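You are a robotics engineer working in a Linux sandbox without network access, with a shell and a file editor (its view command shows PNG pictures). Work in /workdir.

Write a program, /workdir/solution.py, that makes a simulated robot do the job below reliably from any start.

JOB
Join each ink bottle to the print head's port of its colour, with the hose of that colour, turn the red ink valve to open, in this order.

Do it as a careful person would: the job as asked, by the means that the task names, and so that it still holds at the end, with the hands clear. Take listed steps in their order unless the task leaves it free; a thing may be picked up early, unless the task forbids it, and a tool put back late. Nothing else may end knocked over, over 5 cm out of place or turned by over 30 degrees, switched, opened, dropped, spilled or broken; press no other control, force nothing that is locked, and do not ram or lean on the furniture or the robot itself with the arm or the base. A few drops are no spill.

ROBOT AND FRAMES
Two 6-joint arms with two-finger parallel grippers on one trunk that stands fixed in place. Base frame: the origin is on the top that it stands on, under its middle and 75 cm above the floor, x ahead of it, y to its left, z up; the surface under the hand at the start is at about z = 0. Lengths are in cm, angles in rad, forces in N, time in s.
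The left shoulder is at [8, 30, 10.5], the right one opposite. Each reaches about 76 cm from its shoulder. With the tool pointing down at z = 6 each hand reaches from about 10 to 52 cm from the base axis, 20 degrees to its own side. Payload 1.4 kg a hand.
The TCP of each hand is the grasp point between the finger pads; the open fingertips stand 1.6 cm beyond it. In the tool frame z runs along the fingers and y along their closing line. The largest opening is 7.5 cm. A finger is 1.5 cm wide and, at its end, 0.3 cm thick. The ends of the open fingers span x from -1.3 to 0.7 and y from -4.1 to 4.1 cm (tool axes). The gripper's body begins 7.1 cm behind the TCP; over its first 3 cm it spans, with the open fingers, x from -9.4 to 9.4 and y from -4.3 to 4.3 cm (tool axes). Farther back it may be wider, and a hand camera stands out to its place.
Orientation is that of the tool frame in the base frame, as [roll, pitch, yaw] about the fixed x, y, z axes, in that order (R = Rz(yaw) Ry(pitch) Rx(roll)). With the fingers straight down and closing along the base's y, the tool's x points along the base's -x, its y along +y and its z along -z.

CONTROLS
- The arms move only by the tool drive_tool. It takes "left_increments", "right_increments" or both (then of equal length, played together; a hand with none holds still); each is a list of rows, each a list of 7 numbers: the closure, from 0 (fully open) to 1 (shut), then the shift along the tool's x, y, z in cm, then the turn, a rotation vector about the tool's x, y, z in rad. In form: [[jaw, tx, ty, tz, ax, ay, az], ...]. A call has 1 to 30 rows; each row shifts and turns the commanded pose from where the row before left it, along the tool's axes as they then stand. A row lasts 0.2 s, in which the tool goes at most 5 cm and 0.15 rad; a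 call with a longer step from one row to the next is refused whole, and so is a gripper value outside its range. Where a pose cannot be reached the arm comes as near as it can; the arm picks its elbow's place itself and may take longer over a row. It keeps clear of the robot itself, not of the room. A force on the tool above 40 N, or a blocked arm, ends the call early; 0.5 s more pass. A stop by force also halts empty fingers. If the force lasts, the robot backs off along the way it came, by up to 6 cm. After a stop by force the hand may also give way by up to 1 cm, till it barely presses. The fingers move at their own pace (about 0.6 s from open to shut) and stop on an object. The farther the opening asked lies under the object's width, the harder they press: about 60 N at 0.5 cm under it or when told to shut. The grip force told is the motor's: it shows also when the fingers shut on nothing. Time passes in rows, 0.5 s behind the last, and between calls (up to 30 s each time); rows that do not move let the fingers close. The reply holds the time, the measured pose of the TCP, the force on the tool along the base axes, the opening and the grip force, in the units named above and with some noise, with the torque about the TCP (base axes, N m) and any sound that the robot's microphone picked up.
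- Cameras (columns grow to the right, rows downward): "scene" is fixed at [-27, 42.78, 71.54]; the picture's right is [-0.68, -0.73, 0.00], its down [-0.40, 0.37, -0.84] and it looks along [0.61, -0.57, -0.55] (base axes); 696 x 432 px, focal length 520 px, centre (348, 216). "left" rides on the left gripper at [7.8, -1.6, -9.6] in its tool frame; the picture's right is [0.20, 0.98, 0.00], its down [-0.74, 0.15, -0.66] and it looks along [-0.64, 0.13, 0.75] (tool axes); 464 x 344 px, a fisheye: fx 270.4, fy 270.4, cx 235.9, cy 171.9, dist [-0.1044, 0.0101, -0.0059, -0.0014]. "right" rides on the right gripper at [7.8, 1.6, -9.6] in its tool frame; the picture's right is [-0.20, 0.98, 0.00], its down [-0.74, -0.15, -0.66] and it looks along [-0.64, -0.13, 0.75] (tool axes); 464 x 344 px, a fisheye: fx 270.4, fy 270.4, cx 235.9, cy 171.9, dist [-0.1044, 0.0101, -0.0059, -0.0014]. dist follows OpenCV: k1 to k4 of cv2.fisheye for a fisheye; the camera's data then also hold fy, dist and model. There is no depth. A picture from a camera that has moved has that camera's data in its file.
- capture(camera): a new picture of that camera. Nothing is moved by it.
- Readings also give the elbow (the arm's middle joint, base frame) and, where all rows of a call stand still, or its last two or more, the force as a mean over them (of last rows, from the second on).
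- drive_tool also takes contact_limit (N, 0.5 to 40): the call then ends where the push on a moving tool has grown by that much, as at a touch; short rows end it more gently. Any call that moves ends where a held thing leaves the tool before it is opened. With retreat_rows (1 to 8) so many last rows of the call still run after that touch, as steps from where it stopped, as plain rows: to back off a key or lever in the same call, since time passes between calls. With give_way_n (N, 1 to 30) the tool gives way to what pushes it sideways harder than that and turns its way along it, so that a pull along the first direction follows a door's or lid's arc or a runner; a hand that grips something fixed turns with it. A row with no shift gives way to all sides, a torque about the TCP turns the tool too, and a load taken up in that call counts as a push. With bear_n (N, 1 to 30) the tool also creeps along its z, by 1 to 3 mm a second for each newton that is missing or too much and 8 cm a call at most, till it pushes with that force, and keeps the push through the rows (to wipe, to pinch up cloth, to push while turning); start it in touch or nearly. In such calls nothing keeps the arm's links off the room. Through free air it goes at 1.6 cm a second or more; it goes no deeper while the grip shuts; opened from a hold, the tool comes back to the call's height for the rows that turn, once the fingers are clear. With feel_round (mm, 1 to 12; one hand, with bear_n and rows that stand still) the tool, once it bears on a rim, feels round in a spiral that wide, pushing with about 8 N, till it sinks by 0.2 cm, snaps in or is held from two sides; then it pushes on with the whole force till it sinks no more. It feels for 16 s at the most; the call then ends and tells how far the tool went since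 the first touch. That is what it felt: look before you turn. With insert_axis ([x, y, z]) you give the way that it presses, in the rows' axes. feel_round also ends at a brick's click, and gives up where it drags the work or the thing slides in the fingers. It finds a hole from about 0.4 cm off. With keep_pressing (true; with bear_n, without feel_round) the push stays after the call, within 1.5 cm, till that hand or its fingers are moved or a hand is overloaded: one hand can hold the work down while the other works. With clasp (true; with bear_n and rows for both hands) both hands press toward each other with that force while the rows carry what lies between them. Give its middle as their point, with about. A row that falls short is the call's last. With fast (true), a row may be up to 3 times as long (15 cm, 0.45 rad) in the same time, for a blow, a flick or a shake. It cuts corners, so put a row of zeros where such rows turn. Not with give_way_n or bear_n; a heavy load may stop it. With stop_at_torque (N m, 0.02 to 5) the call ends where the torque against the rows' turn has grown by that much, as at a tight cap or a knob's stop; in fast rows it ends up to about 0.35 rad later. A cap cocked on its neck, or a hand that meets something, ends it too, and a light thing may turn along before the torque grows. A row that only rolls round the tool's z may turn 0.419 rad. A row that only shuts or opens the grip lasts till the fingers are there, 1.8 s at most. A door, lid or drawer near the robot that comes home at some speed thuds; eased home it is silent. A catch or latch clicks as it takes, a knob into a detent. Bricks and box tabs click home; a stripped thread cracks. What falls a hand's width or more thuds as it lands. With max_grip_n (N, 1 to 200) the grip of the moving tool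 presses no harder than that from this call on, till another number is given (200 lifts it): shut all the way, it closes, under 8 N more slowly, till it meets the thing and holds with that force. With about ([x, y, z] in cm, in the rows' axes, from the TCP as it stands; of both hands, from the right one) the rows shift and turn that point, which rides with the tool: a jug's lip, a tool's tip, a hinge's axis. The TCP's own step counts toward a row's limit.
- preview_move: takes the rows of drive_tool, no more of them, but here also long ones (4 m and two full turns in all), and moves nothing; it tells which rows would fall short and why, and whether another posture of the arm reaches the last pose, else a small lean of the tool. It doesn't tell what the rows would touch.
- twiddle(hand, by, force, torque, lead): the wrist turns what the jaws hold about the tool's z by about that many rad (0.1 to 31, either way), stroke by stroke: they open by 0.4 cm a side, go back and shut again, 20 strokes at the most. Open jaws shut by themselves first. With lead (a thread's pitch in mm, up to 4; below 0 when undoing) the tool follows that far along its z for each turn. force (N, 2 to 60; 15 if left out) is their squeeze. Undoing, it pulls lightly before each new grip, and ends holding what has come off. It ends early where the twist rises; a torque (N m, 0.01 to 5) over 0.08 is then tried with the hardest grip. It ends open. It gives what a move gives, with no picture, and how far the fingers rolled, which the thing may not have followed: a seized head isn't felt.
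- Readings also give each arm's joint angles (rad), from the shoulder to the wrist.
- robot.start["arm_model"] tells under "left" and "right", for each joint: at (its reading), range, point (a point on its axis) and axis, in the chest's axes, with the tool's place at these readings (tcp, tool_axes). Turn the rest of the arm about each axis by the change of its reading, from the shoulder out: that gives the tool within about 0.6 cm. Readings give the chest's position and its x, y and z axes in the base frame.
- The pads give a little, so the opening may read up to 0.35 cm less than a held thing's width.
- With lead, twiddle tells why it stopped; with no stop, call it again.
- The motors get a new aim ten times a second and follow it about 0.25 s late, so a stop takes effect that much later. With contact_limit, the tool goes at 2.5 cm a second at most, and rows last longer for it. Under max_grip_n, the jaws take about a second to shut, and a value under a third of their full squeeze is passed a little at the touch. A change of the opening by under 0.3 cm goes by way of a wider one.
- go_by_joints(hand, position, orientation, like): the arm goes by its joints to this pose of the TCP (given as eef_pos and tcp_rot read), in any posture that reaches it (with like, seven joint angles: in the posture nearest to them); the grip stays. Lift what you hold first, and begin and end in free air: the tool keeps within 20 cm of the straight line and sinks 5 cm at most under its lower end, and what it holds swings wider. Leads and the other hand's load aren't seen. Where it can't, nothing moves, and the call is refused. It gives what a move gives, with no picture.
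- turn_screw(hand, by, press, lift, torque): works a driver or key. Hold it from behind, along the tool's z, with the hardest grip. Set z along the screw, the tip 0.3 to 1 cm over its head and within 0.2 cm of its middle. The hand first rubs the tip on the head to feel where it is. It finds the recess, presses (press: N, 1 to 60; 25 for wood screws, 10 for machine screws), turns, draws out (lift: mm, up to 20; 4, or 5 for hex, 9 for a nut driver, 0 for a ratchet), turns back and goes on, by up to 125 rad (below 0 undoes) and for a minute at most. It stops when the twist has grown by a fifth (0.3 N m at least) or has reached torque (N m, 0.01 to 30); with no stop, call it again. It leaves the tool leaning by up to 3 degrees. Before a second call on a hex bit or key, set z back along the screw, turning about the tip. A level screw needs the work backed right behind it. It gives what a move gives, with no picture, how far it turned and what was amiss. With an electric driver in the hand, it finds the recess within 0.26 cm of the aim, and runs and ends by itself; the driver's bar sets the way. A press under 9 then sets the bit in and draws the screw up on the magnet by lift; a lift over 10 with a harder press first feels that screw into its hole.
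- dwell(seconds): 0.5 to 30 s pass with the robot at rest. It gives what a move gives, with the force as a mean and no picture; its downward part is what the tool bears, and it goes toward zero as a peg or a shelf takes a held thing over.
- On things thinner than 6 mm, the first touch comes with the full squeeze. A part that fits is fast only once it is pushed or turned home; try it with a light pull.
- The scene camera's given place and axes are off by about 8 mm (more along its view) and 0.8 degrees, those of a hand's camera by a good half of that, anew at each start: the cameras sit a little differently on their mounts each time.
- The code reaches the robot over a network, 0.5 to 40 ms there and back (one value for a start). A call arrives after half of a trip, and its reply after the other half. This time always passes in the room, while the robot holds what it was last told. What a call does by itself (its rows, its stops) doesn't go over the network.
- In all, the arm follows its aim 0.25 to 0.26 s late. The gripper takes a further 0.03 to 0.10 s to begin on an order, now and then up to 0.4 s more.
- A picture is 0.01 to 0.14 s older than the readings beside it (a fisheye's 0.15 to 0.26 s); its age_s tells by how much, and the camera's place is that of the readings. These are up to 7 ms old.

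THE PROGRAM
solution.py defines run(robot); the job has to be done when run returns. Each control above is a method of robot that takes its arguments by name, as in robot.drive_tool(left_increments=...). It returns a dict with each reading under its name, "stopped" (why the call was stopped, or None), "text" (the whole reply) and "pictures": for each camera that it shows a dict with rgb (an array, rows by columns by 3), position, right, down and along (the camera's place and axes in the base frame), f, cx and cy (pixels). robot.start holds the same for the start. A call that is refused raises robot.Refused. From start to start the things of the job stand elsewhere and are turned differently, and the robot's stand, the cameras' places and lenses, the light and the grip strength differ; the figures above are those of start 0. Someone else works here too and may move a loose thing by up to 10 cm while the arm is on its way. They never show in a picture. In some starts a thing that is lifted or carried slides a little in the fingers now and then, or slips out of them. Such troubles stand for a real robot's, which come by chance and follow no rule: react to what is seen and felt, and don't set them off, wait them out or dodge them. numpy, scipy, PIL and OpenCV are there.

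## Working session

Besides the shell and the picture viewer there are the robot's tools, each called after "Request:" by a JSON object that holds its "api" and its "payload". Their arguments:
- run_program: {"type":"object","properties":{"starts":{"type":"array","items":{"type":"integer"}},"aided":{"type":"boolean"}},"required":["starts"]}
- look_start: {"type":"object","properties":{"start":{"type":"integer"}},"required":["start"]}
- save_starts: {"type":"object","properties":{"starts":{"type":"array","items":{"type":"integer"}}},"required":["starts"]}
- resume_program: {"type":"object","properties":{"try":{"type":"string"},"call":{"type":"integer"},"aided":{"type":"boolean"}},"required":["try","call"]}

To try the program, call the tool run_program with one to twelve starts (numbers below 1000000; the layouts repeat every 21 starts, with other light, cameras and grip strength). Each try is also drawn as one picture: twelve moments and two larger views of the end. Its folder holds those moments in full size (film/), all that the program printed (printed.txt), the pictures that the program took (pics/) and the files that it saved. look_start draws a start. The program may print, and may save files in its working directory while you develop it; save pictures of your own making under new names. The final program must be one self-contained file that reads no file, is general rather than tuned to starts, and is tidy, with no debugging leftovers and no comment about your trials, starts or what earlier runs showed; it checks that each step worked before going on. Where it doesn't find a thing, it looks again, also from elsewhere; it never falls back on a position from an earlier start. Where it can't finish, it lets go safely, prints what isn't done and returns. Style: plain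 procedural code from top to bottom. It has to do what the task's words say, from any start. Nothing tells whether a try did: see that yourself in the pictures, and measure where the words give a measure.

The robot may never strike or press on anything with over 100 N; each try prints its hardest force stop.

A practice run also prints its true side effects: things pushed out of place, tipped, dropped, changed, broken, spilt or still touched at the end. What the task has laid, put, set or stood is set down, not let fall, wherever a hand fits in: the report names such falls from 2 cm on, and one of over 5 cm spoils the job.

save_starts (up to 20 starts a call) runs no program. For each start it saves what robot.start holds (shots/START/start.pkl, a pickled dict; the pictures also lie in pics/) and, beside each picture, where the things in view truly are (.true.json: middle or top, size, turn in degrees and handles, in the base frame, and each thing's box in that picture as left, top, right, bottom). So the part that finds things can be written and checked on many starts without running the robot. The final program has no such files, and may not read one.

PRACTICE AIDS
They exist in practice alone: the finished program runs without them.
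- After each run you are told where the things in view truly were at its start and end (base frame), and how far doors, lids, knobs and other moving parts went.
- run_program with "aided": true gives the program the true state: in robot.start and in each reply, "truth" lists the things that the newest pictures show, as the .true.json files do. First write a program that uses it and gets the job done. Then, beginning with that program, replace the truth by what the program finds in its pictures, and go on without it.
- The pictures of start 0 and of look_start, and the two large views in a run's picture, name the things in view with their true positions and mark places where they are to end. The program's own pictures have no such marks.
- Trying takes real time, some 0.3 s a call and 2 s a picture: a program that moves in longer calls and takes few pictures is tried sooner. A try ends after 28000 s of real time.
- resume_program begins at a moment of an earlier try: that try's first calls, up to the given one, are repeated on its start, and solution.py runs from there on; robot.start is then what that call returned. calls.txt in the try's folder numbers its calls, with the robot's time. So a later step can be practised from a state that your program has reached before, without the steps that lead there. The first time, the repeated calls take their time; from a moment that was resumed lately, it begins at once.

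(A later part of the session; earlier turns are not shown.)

```bash
cd /workdir; mkdir -p src; cat > src/a_base.py <<'E'
"""Plug the five ink hoses into the bottle rack and the print head, then open the valve.

Lengths are in cm. Poses are 4 x 4 matrices. Headings and leans are in degrees.
"""
from itertools import combinations, permutations, product

import cv2
import numpy as np
from scipy.ndimage import map_coordinates
from scipy.optimize import least_squares
from scipy.spatial.transform import Rotation

COLOURS = ("black", "blue", "pink", "yellow", "grey")
UP = np.array([0.0, 0.0, 1.0])

# The parts. A "board" is the rack or the print head: a box with a row of five ports.
BOARDS = {"rack": dict(pitch=4.8, rim=1.31, top=16.6, setback=1.7),
          "print head": dict(pitch=3.8, rim=1.37, top=10.8, setback=0.9)}
BOARD_HEIGHT = 7.0
BOARD_DEPTH = 7.0
PORT_HEIGHT = 4.0
PLUG_RADIUS = 0.65
PLUG_HALF = 1.3
PIN_LENGTH = 1.0
COLLAR_RADIUS = 0.47
HOSE_RADIUS = 0.25

# The robot.
JOINTS = [0, 1, 3, 4, 5, 6]
STIFFNESS = np.array([80.0, 80.0, 80.0, 10.0, 10.0, 10.0]) * 100   # N cm per rad
FRICTION = np.radians([0.3, 0.75, 0.8, 0.45, 0.4, 0.35])           # how far a joint trails its aim
FINGERTIP = np.array([0.3, 0.0, 1.6])                              # rear corner, tool frame
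FULL_OPENING = 7.5
GRASP_OPENING = 2.5
LEAN = 36.0                                                        # keeps the gripper off the bottles


class Trouble(Exception):
    """A step did not work."""


# ---------------------------------------------------------------- geometry

def unit(v):
    return v / np.linalg.norm(v, axis=-1, keepdims=True)


def turn(vector):
    """Rotation matrix of a rotation vector."""
    return cv2.Rodrigues(np.asarray(vector, float))[0]


def turn_vector(matrix):
    return Rotation.from_matrix(matrix).as_rotvec()


def pose(rotation, position):
    result = np.eye(4)
    result[:3, :3], result[:3, 3] = rotation, position
    return result


def to_world(frame, points):
    return points @ frame[:3, :3].T + frame[:3, 3]


def to_local(frame, points):
    return (points - frame[:3, 3]) @ frame[:3, :3]


def shifted(frame, shift):
    return pose(frame[:3, :3], frame[:3, 3] + shift)


def direction(heading):
    angle = np.radians(heading)
    return np.stack([np.cos(angle), np.sin(angle), 0 * angle], -1)


def heading_of(vector):
    return np.degrees(np.arctan2(vector[1], vector[0]))


def grid(*axes):
    """Every combination of the given values, one to a row."""
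    return np.stack(np.meshgrid(*axes, indexing="ij"), -1).reshape(-1, len(axes))


def hand_pose(tip, heading, lean=LEAN, side=0.0):
    """Tool pose with the fingertips at tip. They point forward by lean and to the left by side."""
    rotation = Rotation.from_euler("ZXY", [heading, side, -lean], degrees=True).as_matrix() * [-1, 1, -1]
    return pose(rotation, np.asarray(tip, float) - rotation @ FINGERTIP)


# ---------------------------------------------------------------- arm

def make_arm(robot, hand):
    """An arm's model and state. errors: 6 joint offsets, base play, base height, 6 of the camera mount."""
    model = robot.start["arm_model"][hand]
    chest = pose(np.array(robot.start["chest axes"]).T, robot.start["chest position"])
    arm = dict(robot=robot, hand=hand, reply=robot.start, opening=FULL_OPENING, aim=None,
               at=np.array(model["at"])[JOINTS], range=np.array(model["range"])[JOINTS],
               points=to_world(chest, np.array(model["point"])[JOINTS]),
               axes=unit(np.array(model["axis"])[JOINTS] @ chest[:3, :3].T),
               home=chest @ pose(turn(turn_vector(np.array(model["tool_axes"]).T)), model["tcp"]),
               errors=np.zeros(14), way=np.ones(6), lead=np.array([-FRICTION, FRICTION]),
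               tip_sightings=[], ring_sightings=[], boxes=[])
    arm["foot"] = arm["points"][0] * [1, 1, 0]
    return arm


def forward(arm, joints):
    """Tool pose, joint axes and joint points at these joint angles."""
    frame, axes, points = np.eye(4), [], []
    for axis, point, angle in zip(arm["axes"], arm["points"], joints - arm["at"]):
        axes.append(frame[:3, :3] @ axis)
        points.append(to_world(frame, point))
        rotation = turn(axis * angle)
        frame = frame @ pose(rotation, point - rotation @ point)
    return frame @ arm["home"], np.array(axes), np.array(points)


def tool_at(arm, joints):
    return shifted(forward(arm, joints)[0], arm["errors"][7] * UP)


def solve(arm, goal, seed=None):
    """True joint angles that put the tool at goal, or None."""
    goal = shifted(goal, -arm["errors"][7] * UP)
    if seed is None:
        bearing = heading_of(to_world(goal, np.array([-4.4, 0, -16.0])) - arm["foot"])
        roll = (heading_of(goal[:3, 1]) - bearing + 90) % 360 - 180
        seed = np.array([np.radians(bearing), 0.3, 1.6, 1.0, 1.57, -np.radians(roll)])
        seed[[0, 5]] *= np.sign(arm["axes"][0, 2])
    joints = seed
    for _ in range(30):
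        tool, axes, points = forward(arm, joints)
        miss = np.r_[goal[:3, 3] - tool[:3, 3], 20 * turn_vector(goal[:3, :3] @ tool[:3, :3].T)]
        if np.linalg.norm(miss) < 0.005:
            return joints
        jacobian = np.vstack([np.cross(axes, tool[:3, 3] - points).T, 20 * axes.T])
        step = np.linalg.solve(jacobian.T @ jacobian + 0.5 * np.eye(6), jacobian.T @ miss)
        joints = joints + step * min(1, 0.4 / np.abs(step).max())
        joints = np.clip(joints, *(arm["range"] + [0.05, -0.05] + arm["errors"][:6, None]).T)
    return None


def reading(arm, name):
    return np.array(arm["reply"][arm["hand"] + "_" + name], float)


def read_pose(arm):
    return pose(Rotation.from_euler("xyz", reading(arm, "tcp_rot")).as_matrix(), reading(arm, "eef_pos"))


def joint_errors(errors, way):
    """True joint angles less the motors' readings."""
    return errors[:6] - np.eye(6)[0] * errors[6] * way[0]


def true_joints(arm):
    return reading(arm, "joint angles")[JOINTS] + joint_errors(arm["errors"], arm["way"])


def tool_now(arm):
    return tool_at(arm, true_joints(arm))


def send(arm, aims):
    """Drive the commanded pose through aims. A stop leaves the commanded pose unknown."""
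    rows, last = [], read_pose(arm) if arm["aim"] is None else arm["aim"]
    for aim in aims:
        shift, spin = to_local(last, aim[:3, 3]), turn_vector(last[:3, :3].T @ aim[:3, :3])
        parts = 1 + int(max(np.linalg.norm(shift) / 4.8, np.linalg.norm(spin) / 0.145))
        for part in range(parts):
            step = np.r_[shift @ turn(spin * part / parts), spin] / parts
            rows.append([1 - arm["opening"] / FULL_OPENING] + step.tolist())
        last = aim
    known, arm["aim"] = arm["aim"] is not None, None
    for first in range(0, len(rows), 30):
        arm["reply"] = arm["robot"].drive_tool(**{arm["hand"] + "_increments": rows[first:first + 30]})
        if arm["reply"]["stopped"] or "out of reach" in arm["reply"]["text"]:
            raise Trouble(arm["reply"]["stopped"] or "a pose was out of reach")
    arm["aim"] = last if known else None


def anchor(arm):
    """In free air, make the commanded pose known by giving it outright."""
    aim = read_pose(arm)
    arm["reply"] = arm["robot"].go_by_joints(hand=arm["hand"], position=reading(arm, "eef_pos").tolist(),
                                             orientation=reading(arm, "tcp_rot").tolist(),
                                             like=reading(arm, "joint angles").tolist())
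    arm["aim"] = aim


def follow(arm, path, forces=None, at=FINGERTIP, rest=1):
    """Follow true joint angles, a row each, leading each joint by its friction.

    With forces (N, one for each row) the aims lie so far beyond that the tool point at pushes with them.
    Without, the path is in free air, and where the joints come to rest corrects their leads.
    """
    mark, run, aims = true_joints(arm), np.zeros(6), []
    for row, joints in enumerate(path):
        moving = np.abs(joints - mark) > 0.003
        way = np.where(moving, np.sign(joints - mark), arm["way"])
        run = run * (way == arm["way"]) + moving * np.abs(joints - mark)
        mark, arm["way"] = np.where(moving, joints, mark), way
        aim = joints - joint_errors(arm["errors"], way) + np.where(way > 0, arm["lead"][1], arm["lead"][0])
        if forces is not None:
            tool, axes, points = forward(arm, joints)
            aim = aim + np.cross(axes, to_world(tool, at) - points) @ forces[row] / STIFFNESS
        aims.append(forward(arm, aim)[0])
    send(arm, aims + aims[-1:] * rest)
    if forces is None:
        short = np.clip(path[-1] - true_joints(arm), -0.008, 0.008) * (run > 0.02)
        arm["lead"][(arm["way"] > 0).astype(int), range(6)] += 0.5 * short
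        arm["lead"] = np.clip(arm["lead"], [-2.5 * FRICTION, 0 * FRICTION], [0 * FRICTION, 2.5 * FRICTION])


def set_opening(arm, opening):
    arm["opening"] = opening
    send(arm, [read_pose(arm) if arm["aim"] is None else arm["aim"]] * 2)


def eased(rows):
    return (1 - np.cos(np.pi * np.arange(1, rows + 1) / rows)) / 2


def line(arm, goal, start=None, pace=None):
    """Joint path that takes the tool straight to goal, or None. It is eased unless pace (cm a row) is given."""
    joints = true_joints(arm) if start is None else start
    first = tool_at(arm, joints)
    shift, spin = goal[:3, 3] - first[:3, 3], turn_vector(goal[:3, :3] @ first[:3, :3].T)
    rows = 1 + int(max(np.linalg.norm(shift) / (pace or 2.0), np.linalg.norm(spin) / 0.085))
    path = []
    for part in np.arange(1, rows + 1) / rows if pace else eased(rows + 2):
        joints = solve(arm, pose(turn(spin * part) @ first[:3, :3], first[:3, 3] + shift * part), joints)
        if joints is None:
            return None
        path.append(joints)
    return path


def swing(arm, start, end):
    """Eased path that is straight in the joint angles."""
    first, last = forward(arm, start)[0], forward(arm, end)[0]
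    rows = max(np.linalg.norm(last[:3, 3] - first[:3, 3]) / 2.5, np.abs(end - start).max() / 0.1)
    return [start + (end - start) * part for part in eased(3 + int(rows))]


def move(arm, goal, pace=None, force=None):
    path = line(arm, goal, pace=pace)
    if path is None:
        raise Trouble("a straight move was out of reach")
    follow(arm, path, None if force is None else [force] * len(path))


def finger_points(opening, side):
    """Points on one finger's outline, tool frame."""
    levels = [-6.6, -2.4, 1.6]
    return np.array([[np.interp(z, levels, edge), side * (opening / 2 + np.interp(z, levels, thick)), z]
                     for z in np.linspace(-6.6, 1.6, 7)
                     for edge in ([-8.5, -4.0, -0.3], [-4.0, -1.5, 0.0], [0.8, 1.2, 0.3])
                     for thick in ([0, 0, 0], [2.5, 0.9, 0.25])])


def hand_points(arm, opening):
    """Points on the fingers, the gripper's body and the camera, tool frame."""
    camera = [7.8, 1.6 if arm["hand"] == "right" else -1.6, -9.6]
    return np.vstack([finger_points(opening, 1), finger_points(opening, -1),
                      grid(np.linspace(-9.4, 0.6, 5), np.linspace(-4.5, 4.5, 5), [-7.1, -8.6]),
                      grid([-7.2, -4.4, -1.6], [-2.8, 0, 2.8], [-11, -14, -17]),
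                      grid(*[[-1.5, 1.5]] * 3) + camera])


def clearance(arm, path, opening=GRASP_OPENING):
    """Least distance of the hand and the wrist motor from the known boxes along a joint path."""
    body, points = hand_points(arm, opening), []
    for joints in path:
        tool, axes, pivots = forward(arm, joints)
        points += [to_world(tool, body), pivots[4] + 2.5 * axes[4] + grid(*[[-2.7, 2.7]] * 3)]
    points, least = np.vstack(points) + arm["errors"][7] * UP, np.inf
    for frame, low, high in arm["boxes"]:
        local = to_local(frame, points)
        least = min(least, np.maximum(low - local, local - high).max(1).min())
    return least


def travel(arm, goal):
    """Take the empty hand to goal, by way of a raised, drawn-in posture where something is in the way."""
    start, end = true_joints(arm), solve(arm, goal)
    if end is None:
        raise Trouble("a place was out of reach")
    raised = [np.r_[joints[0], 0.0, 1.65, 1.2, joints[4:]] for joints in (start, end)]
    floor = min(tool_at(arm, start)[2, 3], goal[2, 3], 8.0) - 0.5
    for stops in ([start, end], [start, raised[1], end], [start, raised[0], end], [start, *raised, end]):
        path = [joints for a, b in zip(stops, stops[1:]) for joints in swing(arm, a, b)]
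        room = min(1.5, clearance(arm, [start, end]) - 0.2)
        if clearance(arm, path) >= room and min(tool_at(arm, joints)[2, 3] for joints in path) > floor:
            break
    follow(arm, path, rest=2)


# ---------------------------------------------------------------- pictures

def camera_pose(arm, view, errors):
    """Where the camera truly was for a view, given the arm's errors."""
    tool = shifted(forward(arm, view["joints"] + joint_errors(errors, view["way"]))[0], errors[7] * UP)
    return tool @ view["mount"] @ pose(turn(errors[11:]), errors[8:11])


def ramp(values, low, high):
    return np.clip((values - low) / (high - low), 0, 1)


def colour_maps(rgb):
    """How much each pixel looks like each colour, judged against the table top in the same picture."""
    logs = np.log(cv2.GaussianBlur(rgb, (0, 0), 0.7) + 6)
    logs -= np.median(logs[:120, 90:-90], axis=(0, 1))
    red, blue, light = logs[..., 0] - logs[..., 1], logs[..., 2] - logs[..., 1], logs[..., 1]
    maps = dict(pink=ramp(red, 0.05, 0.45) * ramp(blue, 0.2, 0.5),
                red=ramp(red, 0.25, 0.6) * ramp(blue, 0.55, 0.4),
                blue=ramp(blue - red, 0.75, 1.1),
                yellow=ramp(blue, -0.15, -0.5))
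    maps["plain"] = ramp(blue - red, 0.16, 0.42) * (1 - maps["blue"]) * ramp(red, 0.1, -0.05)
    maps["black"] = maps["plain"] * ramp(light, -0.15, -0.45)
    maps["grey"] = maps["plain"] - maps["black"]
    return maps


def look(arm):
    """A picture from the hand's camera with all that is known about it."""
    picture = arm["robot"].capture(camera=arm["hand"])["pictures"][arm["hand"]]
    axes = np.array([picture["right"], picture["down"], picture["along"]]).T
    joints, rgb = reading(arm, "joint angles")[JOINTS], np.asarray(picture["rgb"], np.float32)
    view = dict(joints=joints, way=arm["way"], opening=float(reading(arm, "grip_width")), rgb=rgb,
                mount=np.linalg.inv(forward(arm, joints)[0]) @ pose(turn(turn_vector(axes)), picture["position"]),
                focal=np.array([picture["f"], picture["fy"]]), centre=np.array([picture["cx"], picture["cy"]]),
                lens=np.r_[np.array(picture["dist"])[::-1], 1.0], maps=colour_maps(rgb),
                white=np.log(cv2.GaussianBlur(rgb, (0, 0), 0.6).min(2) + 15), tool=tool_now(arm))
    view["camera"] = camera_pose(arm, view, arm["errors"])
    return view


def project(view, points, camera=None):
    local = to_local(view["camera"] if camera is None else camera, points)
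    radius = np.hypot(local[..., 0], local[..., 1]) + 1e-9
    angle = np.minimum(np.arctan2(radius, local[..., 2]), 1.3)
    return local[..., :2] * (angle * np.polyval(view["lens"], angle ** 2) / radius)[..., None] * view["focal"] \
        + view["centre"]


def on_level(view, pixels, height):
    """Where the rays through pixels meet a level plane."""
    flat = (np.asarray(pixels, float) - view["centre"]) / view["focal"]
    angle = radius = np.linalg.norm(flat, axis=-1, keepdims=True) + 1e-9
    for _ in range(12):
        angle = radius / np.polyval(view["lens"], np.minimum(angle ** 2, 1.6))
    rays = np.concatenate([flat * np.sin(angle) / radius, np.cos(angle)], -1) @ view["camera"][:3, :3].T
    eye = view["camera"][:3, 3]
    return eye + rays * (height - eye[2]) / np.minimum(rays[..., 2:], -0.02)


def pixel_values(image, pixels):
    return map_coordinates(image, [pixels[..., 1], pixels[..., 0]], order=1)


def sample(view, image, points):
    return pixel_values(image, project(view, points))


def open_mask(view, boxes=()):
    """1 where the picture shows neither the lens's rim, the gripper nor one of the boxes."""
    mask = np.zeros(view["white"].shape, np.uint8)
    cv2.circle(mask, view["centre"].astype(int).tolist(), 246, 1, -1)
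    shapes = [to_world(view["tool"], part) for side in (1, -1)
              for finger in [finger_points(view["opening"], side)] for part in (finger[:24], finger[18:])]
    shapes.append(to_world(view["tool"], grid([-5, 0.7], [-4.8, 0, 4.8], [-6.6, -9])))
    for frame, low, high in boxes:
        cuts = np.linspace(low[1], high[1], 7)
        shapes += [to_world(frame, grid([low[0], high[0]], cut, [low[2], high[2]])) for cut in zip(cuts, cuts[1:])]
    for shape in shapes:
        pixels = project(view, shape)
        if np.linalg.norm(pixels - view["centre"], axis=1).min() < 280:
            cv2.fillConvexPoly(mask, cv2.convexHull(pixels.round().astype(np.int32)), 0)
    return cv2.erode(mask, np.ones((5, 5), np.uint8), borderValue=0).astype(np.float32)


E
cat > src/b_calib.py <<'E'
# ---------------------------------------------------------------- ports and calibration

def board_frame(place):
    """Frame of a board at place (x, y, heading): on the table under its middle port, x into its face."""
    return pose(turn(np.radians(place[2]) * UP), [place[0], place[1], 0])


def port_points(place, pitch):
    return to_world(board_frame(place), grid([0], pitch * np.arange(2, -3, -1), [PORT_HEIGHT]))


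def board_boxes(board):
    frame, half = board_frame(board["place"]), 2.5 * board["pitch"] + 0.5
    return [(frame, np.array([0, -half, 0]), np.array([BOARD_DEPTH, half, BOARD_HEIGHT])),
            (frame, np.array([board["setback"], -half, 0]), np.array([BOARD_DEPTH, half, board["top"]])),
            (frame, np.array([2, -half - 2.5, 0]), np.array([5.5, half + 2.5, 0.6]))]


def find_rings(view, board, reach):
    """Pixel of the middle of each port ring that shows within reach of where it should be."""
    axes = board_frame(board["place"])[:3, 1:3].T
    angles = np.arange(40) * np.pi / 20
    circle = np.c_[np.cos(angles), np.sin(angles)]
    spokes, steps = circle @ axes, np.arange(-reach, reach + 0.01, 0.1)
    radii, shown, found = np.arange(1.08, 1.6, 0.02), open_mask(view), {}
    for index, port in enumerate(port_points(board["place"], board["pitch"])):
        trials = (port + grid(steps, steps) @ axes)[:, None]
        rise = sample(view, view["white"], trials + 1.38 * spokes) - sample(view, view["white"], trials + 1.1 * spokes)
        score = (np.clip(rise, -0.1, 0.25) * sample(view, shown, trials + 1.38 * spokes)).mean(1)
        middle = trials[score.argmax(), 0]
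        inner, on, outer = (np.exp(sample(view, view["white"], middle + spokes[:, None] * (radii[:, None] + offset)))
                            for offset in (-0.1, 0, 0.1))
        edge = outer - inner if board["name"] == "rack" else 2 * on - inner - outer
        usable = (edge.max(1) > 0.08 * on.mean(1)) & (rise[score.argmax()] > 0.05) \
            & (sample(view, shown, middle + 1.4 * spokes) > 0.9)
        if usable.sum() < 18:
            continue
        terms, off = np.c_[circle, np.ones(40)][usable], radii[edge.argmax(1)][usable] - board["rim"]
        fit = least_squares(lambda x: np.r_[terms @ x - off, x[2]], np.zeros(3), loss="cauchy", f_scale=0.04)
        if (np.abs(fit.fun) < 0.05).sum() > max(18, 0.7 * usable.sum()):
            found[index] = project(view, middle + fit.x[:2] @ axes)
    return found


def spot_boards(view):
    """Boards whose five rings all show in a view, by name."""
    discs, boards = [], {}
    for colour in ("pink", "blue", "yellow"):
        _, _, stats, middles = cv2.connectedComponentsWithStats((view["maps"][colour] > 0.5).astype(np.uint8))
        for (_, _, width, height, area), middle in zip(stats[1:], middles[1:]):
            point = on_level(view, middle, PORT_HEIGHT)
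            size = 2.6 * view["focal"][0] / np.linalg.norm(point - view["camera"][:3, 3])
            if size > 10 and 0.2 * size ** 2 < area and max(width, height) < 1.3 * size and area > 0.5 * width * height:
                discs.append(point)
    for (a, b), apart in product(combinations(discs, 2), range(1, 5)):
        step = (b - a) / apart
        if not 3.0 < np.linalg.norm(step) < 5.8:
            continue
        inward = np.cross(step, UP) * np.sign(np.cross(step, UP) @ (a - view["camera"][:3, 3]))
        face = np.median(sample(view, view["maps"]["black"], a + grid([-0.5, 0.5], [-1, 0, 1]) @ [step, UP]))
        name = "print head" if face > 0.4 else "rack"
        for middle in range(apart - 2, 3):
            board = dict(BOARDS[name], name=name, place=np.r_[(a + middle * step)[:2], heading_of(inward)])
            rings = find_rings(view, dict(board, pitch=np.linalg.norm(step)), 0.5)
            if len(rings) == 5:
                spots = on_level(view, list(rings.values()), PORT_HEIGHT)[:, None] \
                    + 0.55 * grid([-1, 1], [-1, 1]) @ [unit(step), UP]
                likeness = {colour: sample(view, view["maps"][colour], spots).mean(1) for colour in COLOURS}
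                likeness["grey"] += 0.3 * sample(view, view["white"], spots).mean(1)
                board["colours"] = max(permutations(COLOURS),
                                       key=lambda order: sum(likeness[colour][i] for i, colour in enumerate(order)))
                boards[name] = board, rings
    return boards


def sight_fingertips(arm, views):
    """Note where the fingertips show in views that share one opening; the background differs, they do not."""
    view = views[0]
    images = [other["rgb"][..., 0] / np.median(other["rgb"][:120, 90:-90, 0]) for other in views]
    image = cv2.GaussianBlur(np.minimum(np.percentile(images, 75, axis=0), 1), (0, 0), 0.6)
    steps = np.arange(-36, 36, 0.25)
    for y in [0.0] if view["opening"] < 1 else [side * (view["opening"] / 2 + 0.14) for side in (1, -1)]:
        point = FINGERTIP + [0, y, 0]
        guess = project(view, point, view["mount"])
        along = unit(guess - project(view, point + [0.2, 0.3 * np.sign(y), -2.6], view["mount"]))
        pixels = guess + steps[:, None, None] * along + steps[:, None] * [-along[1], along[0]]
        patch = pixel_values(image, pixels)
        dark = patch < (np.percentile(patch[:60], 15) + np.median(patch[-100:])) / 2
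        labels = cv2.connectedComponents(cv2.morphologyEx(dark.astype(np.uint8), cv2.MORPH_OPEN, np.ones((7, 7))))[1]
        rows, columns = np.nonzero(labels == 1 + np.bincount(labels[0], minlength=2)[1:].argmax())
        if len(rows) and rows.max() < len(steps) - 8 and (rows > rows.max() - 12).sum() < 420:
            across = int(round(columns[rows > rows.max() - 12].mean()))
            arm["tip_sightings"].append((view, point, pixels[rows.max(), across]))


def calibrate(arm, boards):
    """Fit the arm's errors and the boards' places to all sightings of rings and fingertips."""
    spread = np.r_[0.01, 0.012, 0.012, 0.03, 0.03, 0.03, 0.004, 0.8, [0.45] * 3, [0.008] * 3]

    def misses(values):
        errors, places = values[:14] * spread, dict(zip(boards, values[14:].reshape(-1, 3)))
        result = [0.4 * values[:14]]
        for view, point, pixel in arm["tip_sightings"]:
            result.append(project(view, point, view["mount"] @ pose(turn(errors[11:]), errors[8:11])) - pixel)
        for view, name, rings in arm["ring_sightings"]:
            ports = port_points(places[name], boards[name]["pitch"])[list(rings)]
            miss = (project(view, ports, camera_pose(arm, view, errors)) - list(rings.values())).ravel()
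            result.append(0.5 * miss / (1 + miss ** 2) ** 0.25)
        return np.concatenate(result)

    first = np.concatenate([arm["errors"] / spread] + [board["place"] for board in boards.values()])
    values = least_squares(misses, first, max_nfev=20, ftol=1e-4).x
    arm["errors"] = values[:14] * spread
    for board, place in zip(boards.values(), values[14:].reshape(-1, 3)):
        board["place"] = place


def look_around(arm, bearings, names):
    """Look outward from the arm's foot, with the fingers open and shut, till the named boards are seen."""
    boards = {}
    for lean, reach in ((42, 27), (34, 24), (50, 29)):
        for arm["opening"], order in ((FULL_OPENING, 1), (0.0, -1)):
            views = []
            for bearing in bearings[::order]:
                travel(arm, hand_pose(arm["foot"] + reach * direction(bearing) + 15 * UP, bearing + 8 * order, lean))
                views.append(look(arm))
                for name, (board, rings) in spot_boards(views[-1]).items():
                    if name in names and boards.setdefault(name, board)["colours"] == board["colours"]:
                        arm["ring_sightings"].append((views[-1], name, rings))
            sight_fingertips(arm, views)
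        if len(boards) == len(names) and len(arm["tip_sightings"]) >= 3:
            calibrate(arm, boards)
            return boards
    raise Trouble("the ports were not found")


def study_boards(arm, boards, stations):
    """Look at each board from stations (back, left, up, heading, lean, side) and refine the calibration."""
    for board in boards.values():
        arm["boxes"] = [box for other in boards.values() for box in board_boxes(other)]
        for back, left, height, heading, lean, side in stations:
            tip = to_world(board_frame(board["place"]), np.array([-back, left, height]))
            goal = hand_pose(tip, board["place"][2] + heading, lean, side)
            joints = solve(arm, goal)
            if joints is None or clearance(arm, [joints]) < 2:
                continue
            travel(arm, goal)
            view = look(arm)
            for name, other in boards.items():
                rings = find_rings(view, other, 0.9)
                if len(rings) > 1:
                    arm["ring_sightings"].append((view, name, rings))
        calibrate(arm, boards)
    arm["boxes"] = [box for board in boards.values() for box in board_boxes(board)]


E
cat > src/z_run.py <<'E'
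STATIONS = [(11, 0, 10, 0, 40, 0), (11, 5, 7, 55, 30, 0), (9, 0, 7, 0, 36, 22), (5, 0, 4, 0, 36, 0),
            (9, 0, 7, 0, 36, -22), (11, -5, 7, -55, 30, 0), (14, 0, 5, 0, 10, 0)]
def run(robot):
    arm = make_arm(robot, "right")
    anchor(arm)
    print(arm['reply']['text'])
    boards = look_around(arm, [-35, -10, 15, 40], BOARDS)
    print(np.degrees(arm['errors'][:7]), arm['errors'][7:11], [(b['name'], b['place'], b['colours']) for b in boards.values()], len(arm['ring_sightings']))
    study_boards(arm, boards, STATIONS)
    print(np.degrees(arm['errors'][:7]), arm['errors'][7:11], [(b['name'], b['place']) for b in boards.values()], len(arm['ring_sightings']))
    for bearing in range(100, -81, -30):
        travel(arm, hand_pose(arm['foot'] + 31 * direction(bearing) + 17 * UP, bearing + 90, -32))
        look(arm)
    print(np.degrees(arm['lead']))
    print(robot.preview_move(right_increments=[[1,0,25,5,0,0,0]]))
    print(robot.preview_move(right_increments=[[1,0,1,0,0,0,0]]))
E
cat > devtail.py <<'E'


# ================= development wrapper (not part of the final program)
_run = run
def run(robot):
    import sys; sys.path.insert(0, '/workdir')
    import dev
    dev.go(globals(), robot, _run)
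E
cat > dev.py <<'E'
import pickle,time,numpy as np,copy
np.set_printoptions(precision=2,suppress=True,linewidth=220)
VIEWS=[];S=dict(n=0,truth=None,t=0)
class Wrap:
    def __init__(s,r): s.r=r;s.start=r.start;s.Refused=r.Refused
    def __getattr__(s,k):
        f=getattr(s.r,k)
        def g(**kw):
            S['n']+=1;r=f(**kw)
            if k=='capture': S['truth']=r.get('truth')
            if 'time_s' in r: S['t']=r['time_s']
            ex=[l for l in r['text'].split('\n') if not l.startswith(('time_s','left_','right_','chest','taken','stops so')) and 'joints allow' not in l]
            if ex and k!='preview_move' and ex!=['heard: snap']: log('reply',ex)
            return r
        return g
def log(*a):
    with open('dev.txt','a') as f: print('[c%d v%d %ds]'%(S['n'],len(VIEWS)-1,S['t']),*a,file=f)
def go(G,robot,run):
    look=G['look'];G['LOG']=log;G['DEV']=S
    def look2(arm):
        v=look(arm);v['id']=len(VIEWS);v['truth']=S['truth']
        VIEWS.append(dict({k:x for k,x in v.items() if k not in('maps','white')},rgb=v['rgb'].astype(np.uint8),call=S['n'],hand=arm['hand'],errors=arm['errors'].copy(),boxes=list(arm['boxes'])))
        S[arm['hand']]=arm
        return v
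    G['look']=look2
    def note(view,**kw): VIEWS[view['id']].update(copy.deepcopy(kw))
    G['NOTE']=note
    G['print']=lambda *a:(print(*a),log('PRINT',*a))
    t=time.time();c=time.process_time()
    try: run(Wrap(robot))
    finally:
        log('real',round(time.time()-t),'cpu',round(time.process_time()-c))
        pickle.dump(dict(views=VIEWS,arms={h:{k:v for k,v in S[h].items() if k not in('robot','tip_sightings','ring_sightings')} for h in('left','right') if h in S}),open('views.pkl','wb'))
E
cat > mk.sh <<'E'
#!/bin/bash
# dev build: keeps lines ending in "#D"; "final" strips them
cd /workdir
cat src/*.py > core.py
if [ "$1" = final ]; then grep -v '#D$' core.py > solution.py; else cat core.py devtail.py > solution.py; fi
python3 -c "import ast;ast.parse(open('solution.py').read())"
E
chmod +x mk.sh; ./mk.sh; df -h /workdir | tail -1
```

```text
/dev/vda        252G  1.7G   80G   2% /
```

Request:
{"api": "run_program", "payload": {"starts": [1], "aided": true}}

```text
start 1: the program crashed; ended at 65 s after 49 calls; force stops 0; side effects: none; picture: runs/012_start1/film.png
truly, at the start (base frame, cm): yellow ink hose middle [16.8, -21.8, 0.3]; yellow hose plug middle [16.1, 5.9, 0.6], turned -179.0 degrees; yellow hose plug middle [17.8, -49.4, 0.6], turned 2.0 degrees; grey ink hose middle [25.8, -30.4, 0.3]; grey hose plug middle [24.4, -2.7, 0.6], turned -178.0 degrees; grey hose plug middle [27.3, -58.0, 0.6], turned 4.0 degrees; blue ink hose middle [20.8, -15.3, 0.3]; blue hose plug middle [20.7, 12.3, 0.6], turned 180.0 degrees; blue hose plug middle [21.0, -43.0, 0.6], turned 1.0 degrees; black ink hose middle [31.1, -18.1, 0.3]; black hose plug middle [31.3, 9.5, 0.6], turned 1.0 degrees; black hose plug middle [30.4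, -45.7, 0.6], turned -180.0 degrees; pink ink hose middle [31.6, -19.1, 0.4]; pink hose plug middle [27.2, 8.2, 0.6], turned 11.0 degrees; pink hose plug middle [35.3, -46.5, 0.6], turned -172.0 degrees; red ink valve middle [42.7, 10.5, 4.6], turned to 0.0 degrees (shut 0.0, open 90.0)
truly, at the end (base frame, cm): yellow ink hose middle [16.8, -21.8, 0.3]; yellow hose plug middle [16.1, 5.9, 0.6], turned -179.0 degrees; yellow hose plug middle [17.8, -49.4, 0.6], turned 2.0 degrees; grey ink hose middle [25.8, -30.4, 0.3]; grey hose plug middle [24.4, -2.7, 0.6], turned -178.0 degrees; grey hose plug middle [27.3, -58.0, 0.6], turned 4.0 degrees; blue ink hose middle [20.8, -15.3, 0.3]; blue hose plug middle [20.7, 12.3, 0.6], turned 180.0 degrees; blue hose plug middle [21.0, -43.0, 0.6], turned 1.0 degrees; black ink hose middle [31.1, -18.1, 0.3]; black hose plug middle [31.3, 9.5, 0.6], turned 1.0 degrees; black hose plug middle [30.4, -45.7, 0.6], turned -180.0 degrees; pink ink hose middle [31.6, -19.1, 0.4]; pink hose plug middle [27.2, 8.2, 0.6], turned 11.0 degrees; pink hose plug middle [35.3, -46.5, 0.6], turned -172.0 degrees; red ink valve middle [42.7, 10.5, 4.6], turned to 0.0 degrees (shut 0.0, open 90.0)
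truly, parts that move: red ink valve turns from 0 (shut) to 90 (open) degrees: 0 at the start, 0 to 0 on the way, 0 at the end
time_s: 0.8
left_eef_pos: [39.67, 29.54, 12.14]
left_tcp_rot: [-3.136, -0.009, -3.142]
left_ft_force: [0.1, 0.1, 0.1]
left_torque: [0.03, -0.06, -0.02]
left_grip_width: 7.52
left_finger_force: 0.1
left_joint angles: [0.009, 0.433, 0.0, 1.311, 1.405, 1.566, 0.009]
left_elbow: [19.1, 29.91, 34.49]
right_eef_pos: [19.39, -52.65, 12.39]
right_tcp_rot: [-3.138, -0.002, -3.142]
right_ft_force: [0.6, -0.3, 0.3]
right_torque: [-0.03, -0.02, 0.0]
right_grip_width: 7.52
right_finger_force: 0.0
right_joint angles: [-0.902, 0.059, 0.0, 1.77, 1.311, 1.574, -0.902]
right_elbow: [8.21, -32.81, 36.89]
chest position: [-0.01, 0.0, 10.5]
chest axes: [[1.0, 0.0, 0.0], [0.0, 1.0, 0.0], [0.0, 0.0, 1.0]]
Traceback (most recent call last):
  File "solution.py", line 568, in run
    dev.go(globals(), robot, _run)
    ~~~~~~^^^^^^^^^^^^^^^^^^^^^^^^
  File "/workdir/dev.py", line 30, in go
    try: run(Wrap(robot))
         ~~~^^^^^^^^^^^^^
  File "solution.py", line 551, in run
    boards = look_around(arm, [-35, -10, 15, 40], BOARDS)
  File "solution.py", line 522, in look_around
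    raise Trouble("the ports were not found")
<run_path>.Trouble: the ports were not found
```

```bash
cd /workdir && ls && cat mk.sh dev.py devtail.py
```

```text
__pycache__
ba.py
cal.pkl
core.py
dev.py
devtail.py
lib0.py
mk.sh
mont.py
pics
ring0.py
runs
shots
show.py
solution.py
src
start0
t1.py
t2.py
tips.py
tri.py
v
vis0.py
#!/bin/bash
# dev build: keeps lines ending in "#D"; "final" strips them
cd /workdir
cat src/*.py > core.py
if [ "$1" = final ]; then grep -v '#D$' core.py > solution.py; else cat core.py devtail.py > solution.py; fi
python3 -c "import ast;ast.parse(open('solution.py').read())"
import pickle,time,numpy as np,copy
np.set_printoptions(precision=2,suppress=True,linewidth=220)
VIEWS=[];S=dict(n=0,truth=None,t=0)
class Wrap:
    def __init__(s,r): s.r=r;s.start=r.start;s.Refused=r.Refused
    def __getattr__(s,k):
        f=getattr(s.r,k)
        def g(**kw):
            S['n']+=1;r=f(**kw)
            if k=='capture': S['truth']=r.get('truth')
            if 'time_s' in r: S['t']=r['time_s']
            ex=[l for l in r['text'].split('\n') if not l.startswith(('time_s','left_','right_','chest','taken','stops so')) and 'joints allow' not in l]
            if ex and k!='preview_move' and ex!=['heard: snap']: log('reply',ex)
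            return r
        return g
def log(*a):
    with open('dev.txt','a') as f: print('[c%d v%d %ds]'%(S['n'],len(VIEWS)-1,S['t']),*a,file=f)
def go(G,robot,run):
    look=G['look'];G['LOG']=log;G['DEV']=S
    def look2(arm):
        v=look(arm);v['id']=len(VIEWS);v['truth']=S['truth']
        VIEWS.append(dict({k:x for k,x in v.items() if k not in('maps','white')},rgb=v['rgb'].astype(np.uint8),call=S['n'],hand=arm['hand'],errors=arm['errors'].copy(),boxes=list(arm['boxes'])))
        S[arm['hand']]=arm
        return v
    G['look']=look2
    def note(view,**kw): VIEWS[view['id']].update(copy.deepcopy(kw))
    G['NOTE']=note
    G['print']=lambda *a:(print(*a),log('PRINT',*a))
    t=time.time();c=time.process_time()
    try: run(Wrap(robot))
    finally:
        log('real',round(time.time()-t),'cpu',round(time.process_time()-c))
        pickle.dump(dict(views=VIEWS,arms={h:{k:v for k,v in S[h].items() if k not in('robot','tip_sightings','ring_sightings')} for h in('left','right') if h in S}),open('views.pkl','wb'))


# ================= development wrapper (not part of the final program)
_run = run
def run(robot):
    import sys; sys.path.insert(0, '/workdir')
    import dev
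    dev.go(globals(), robot, _run)
```

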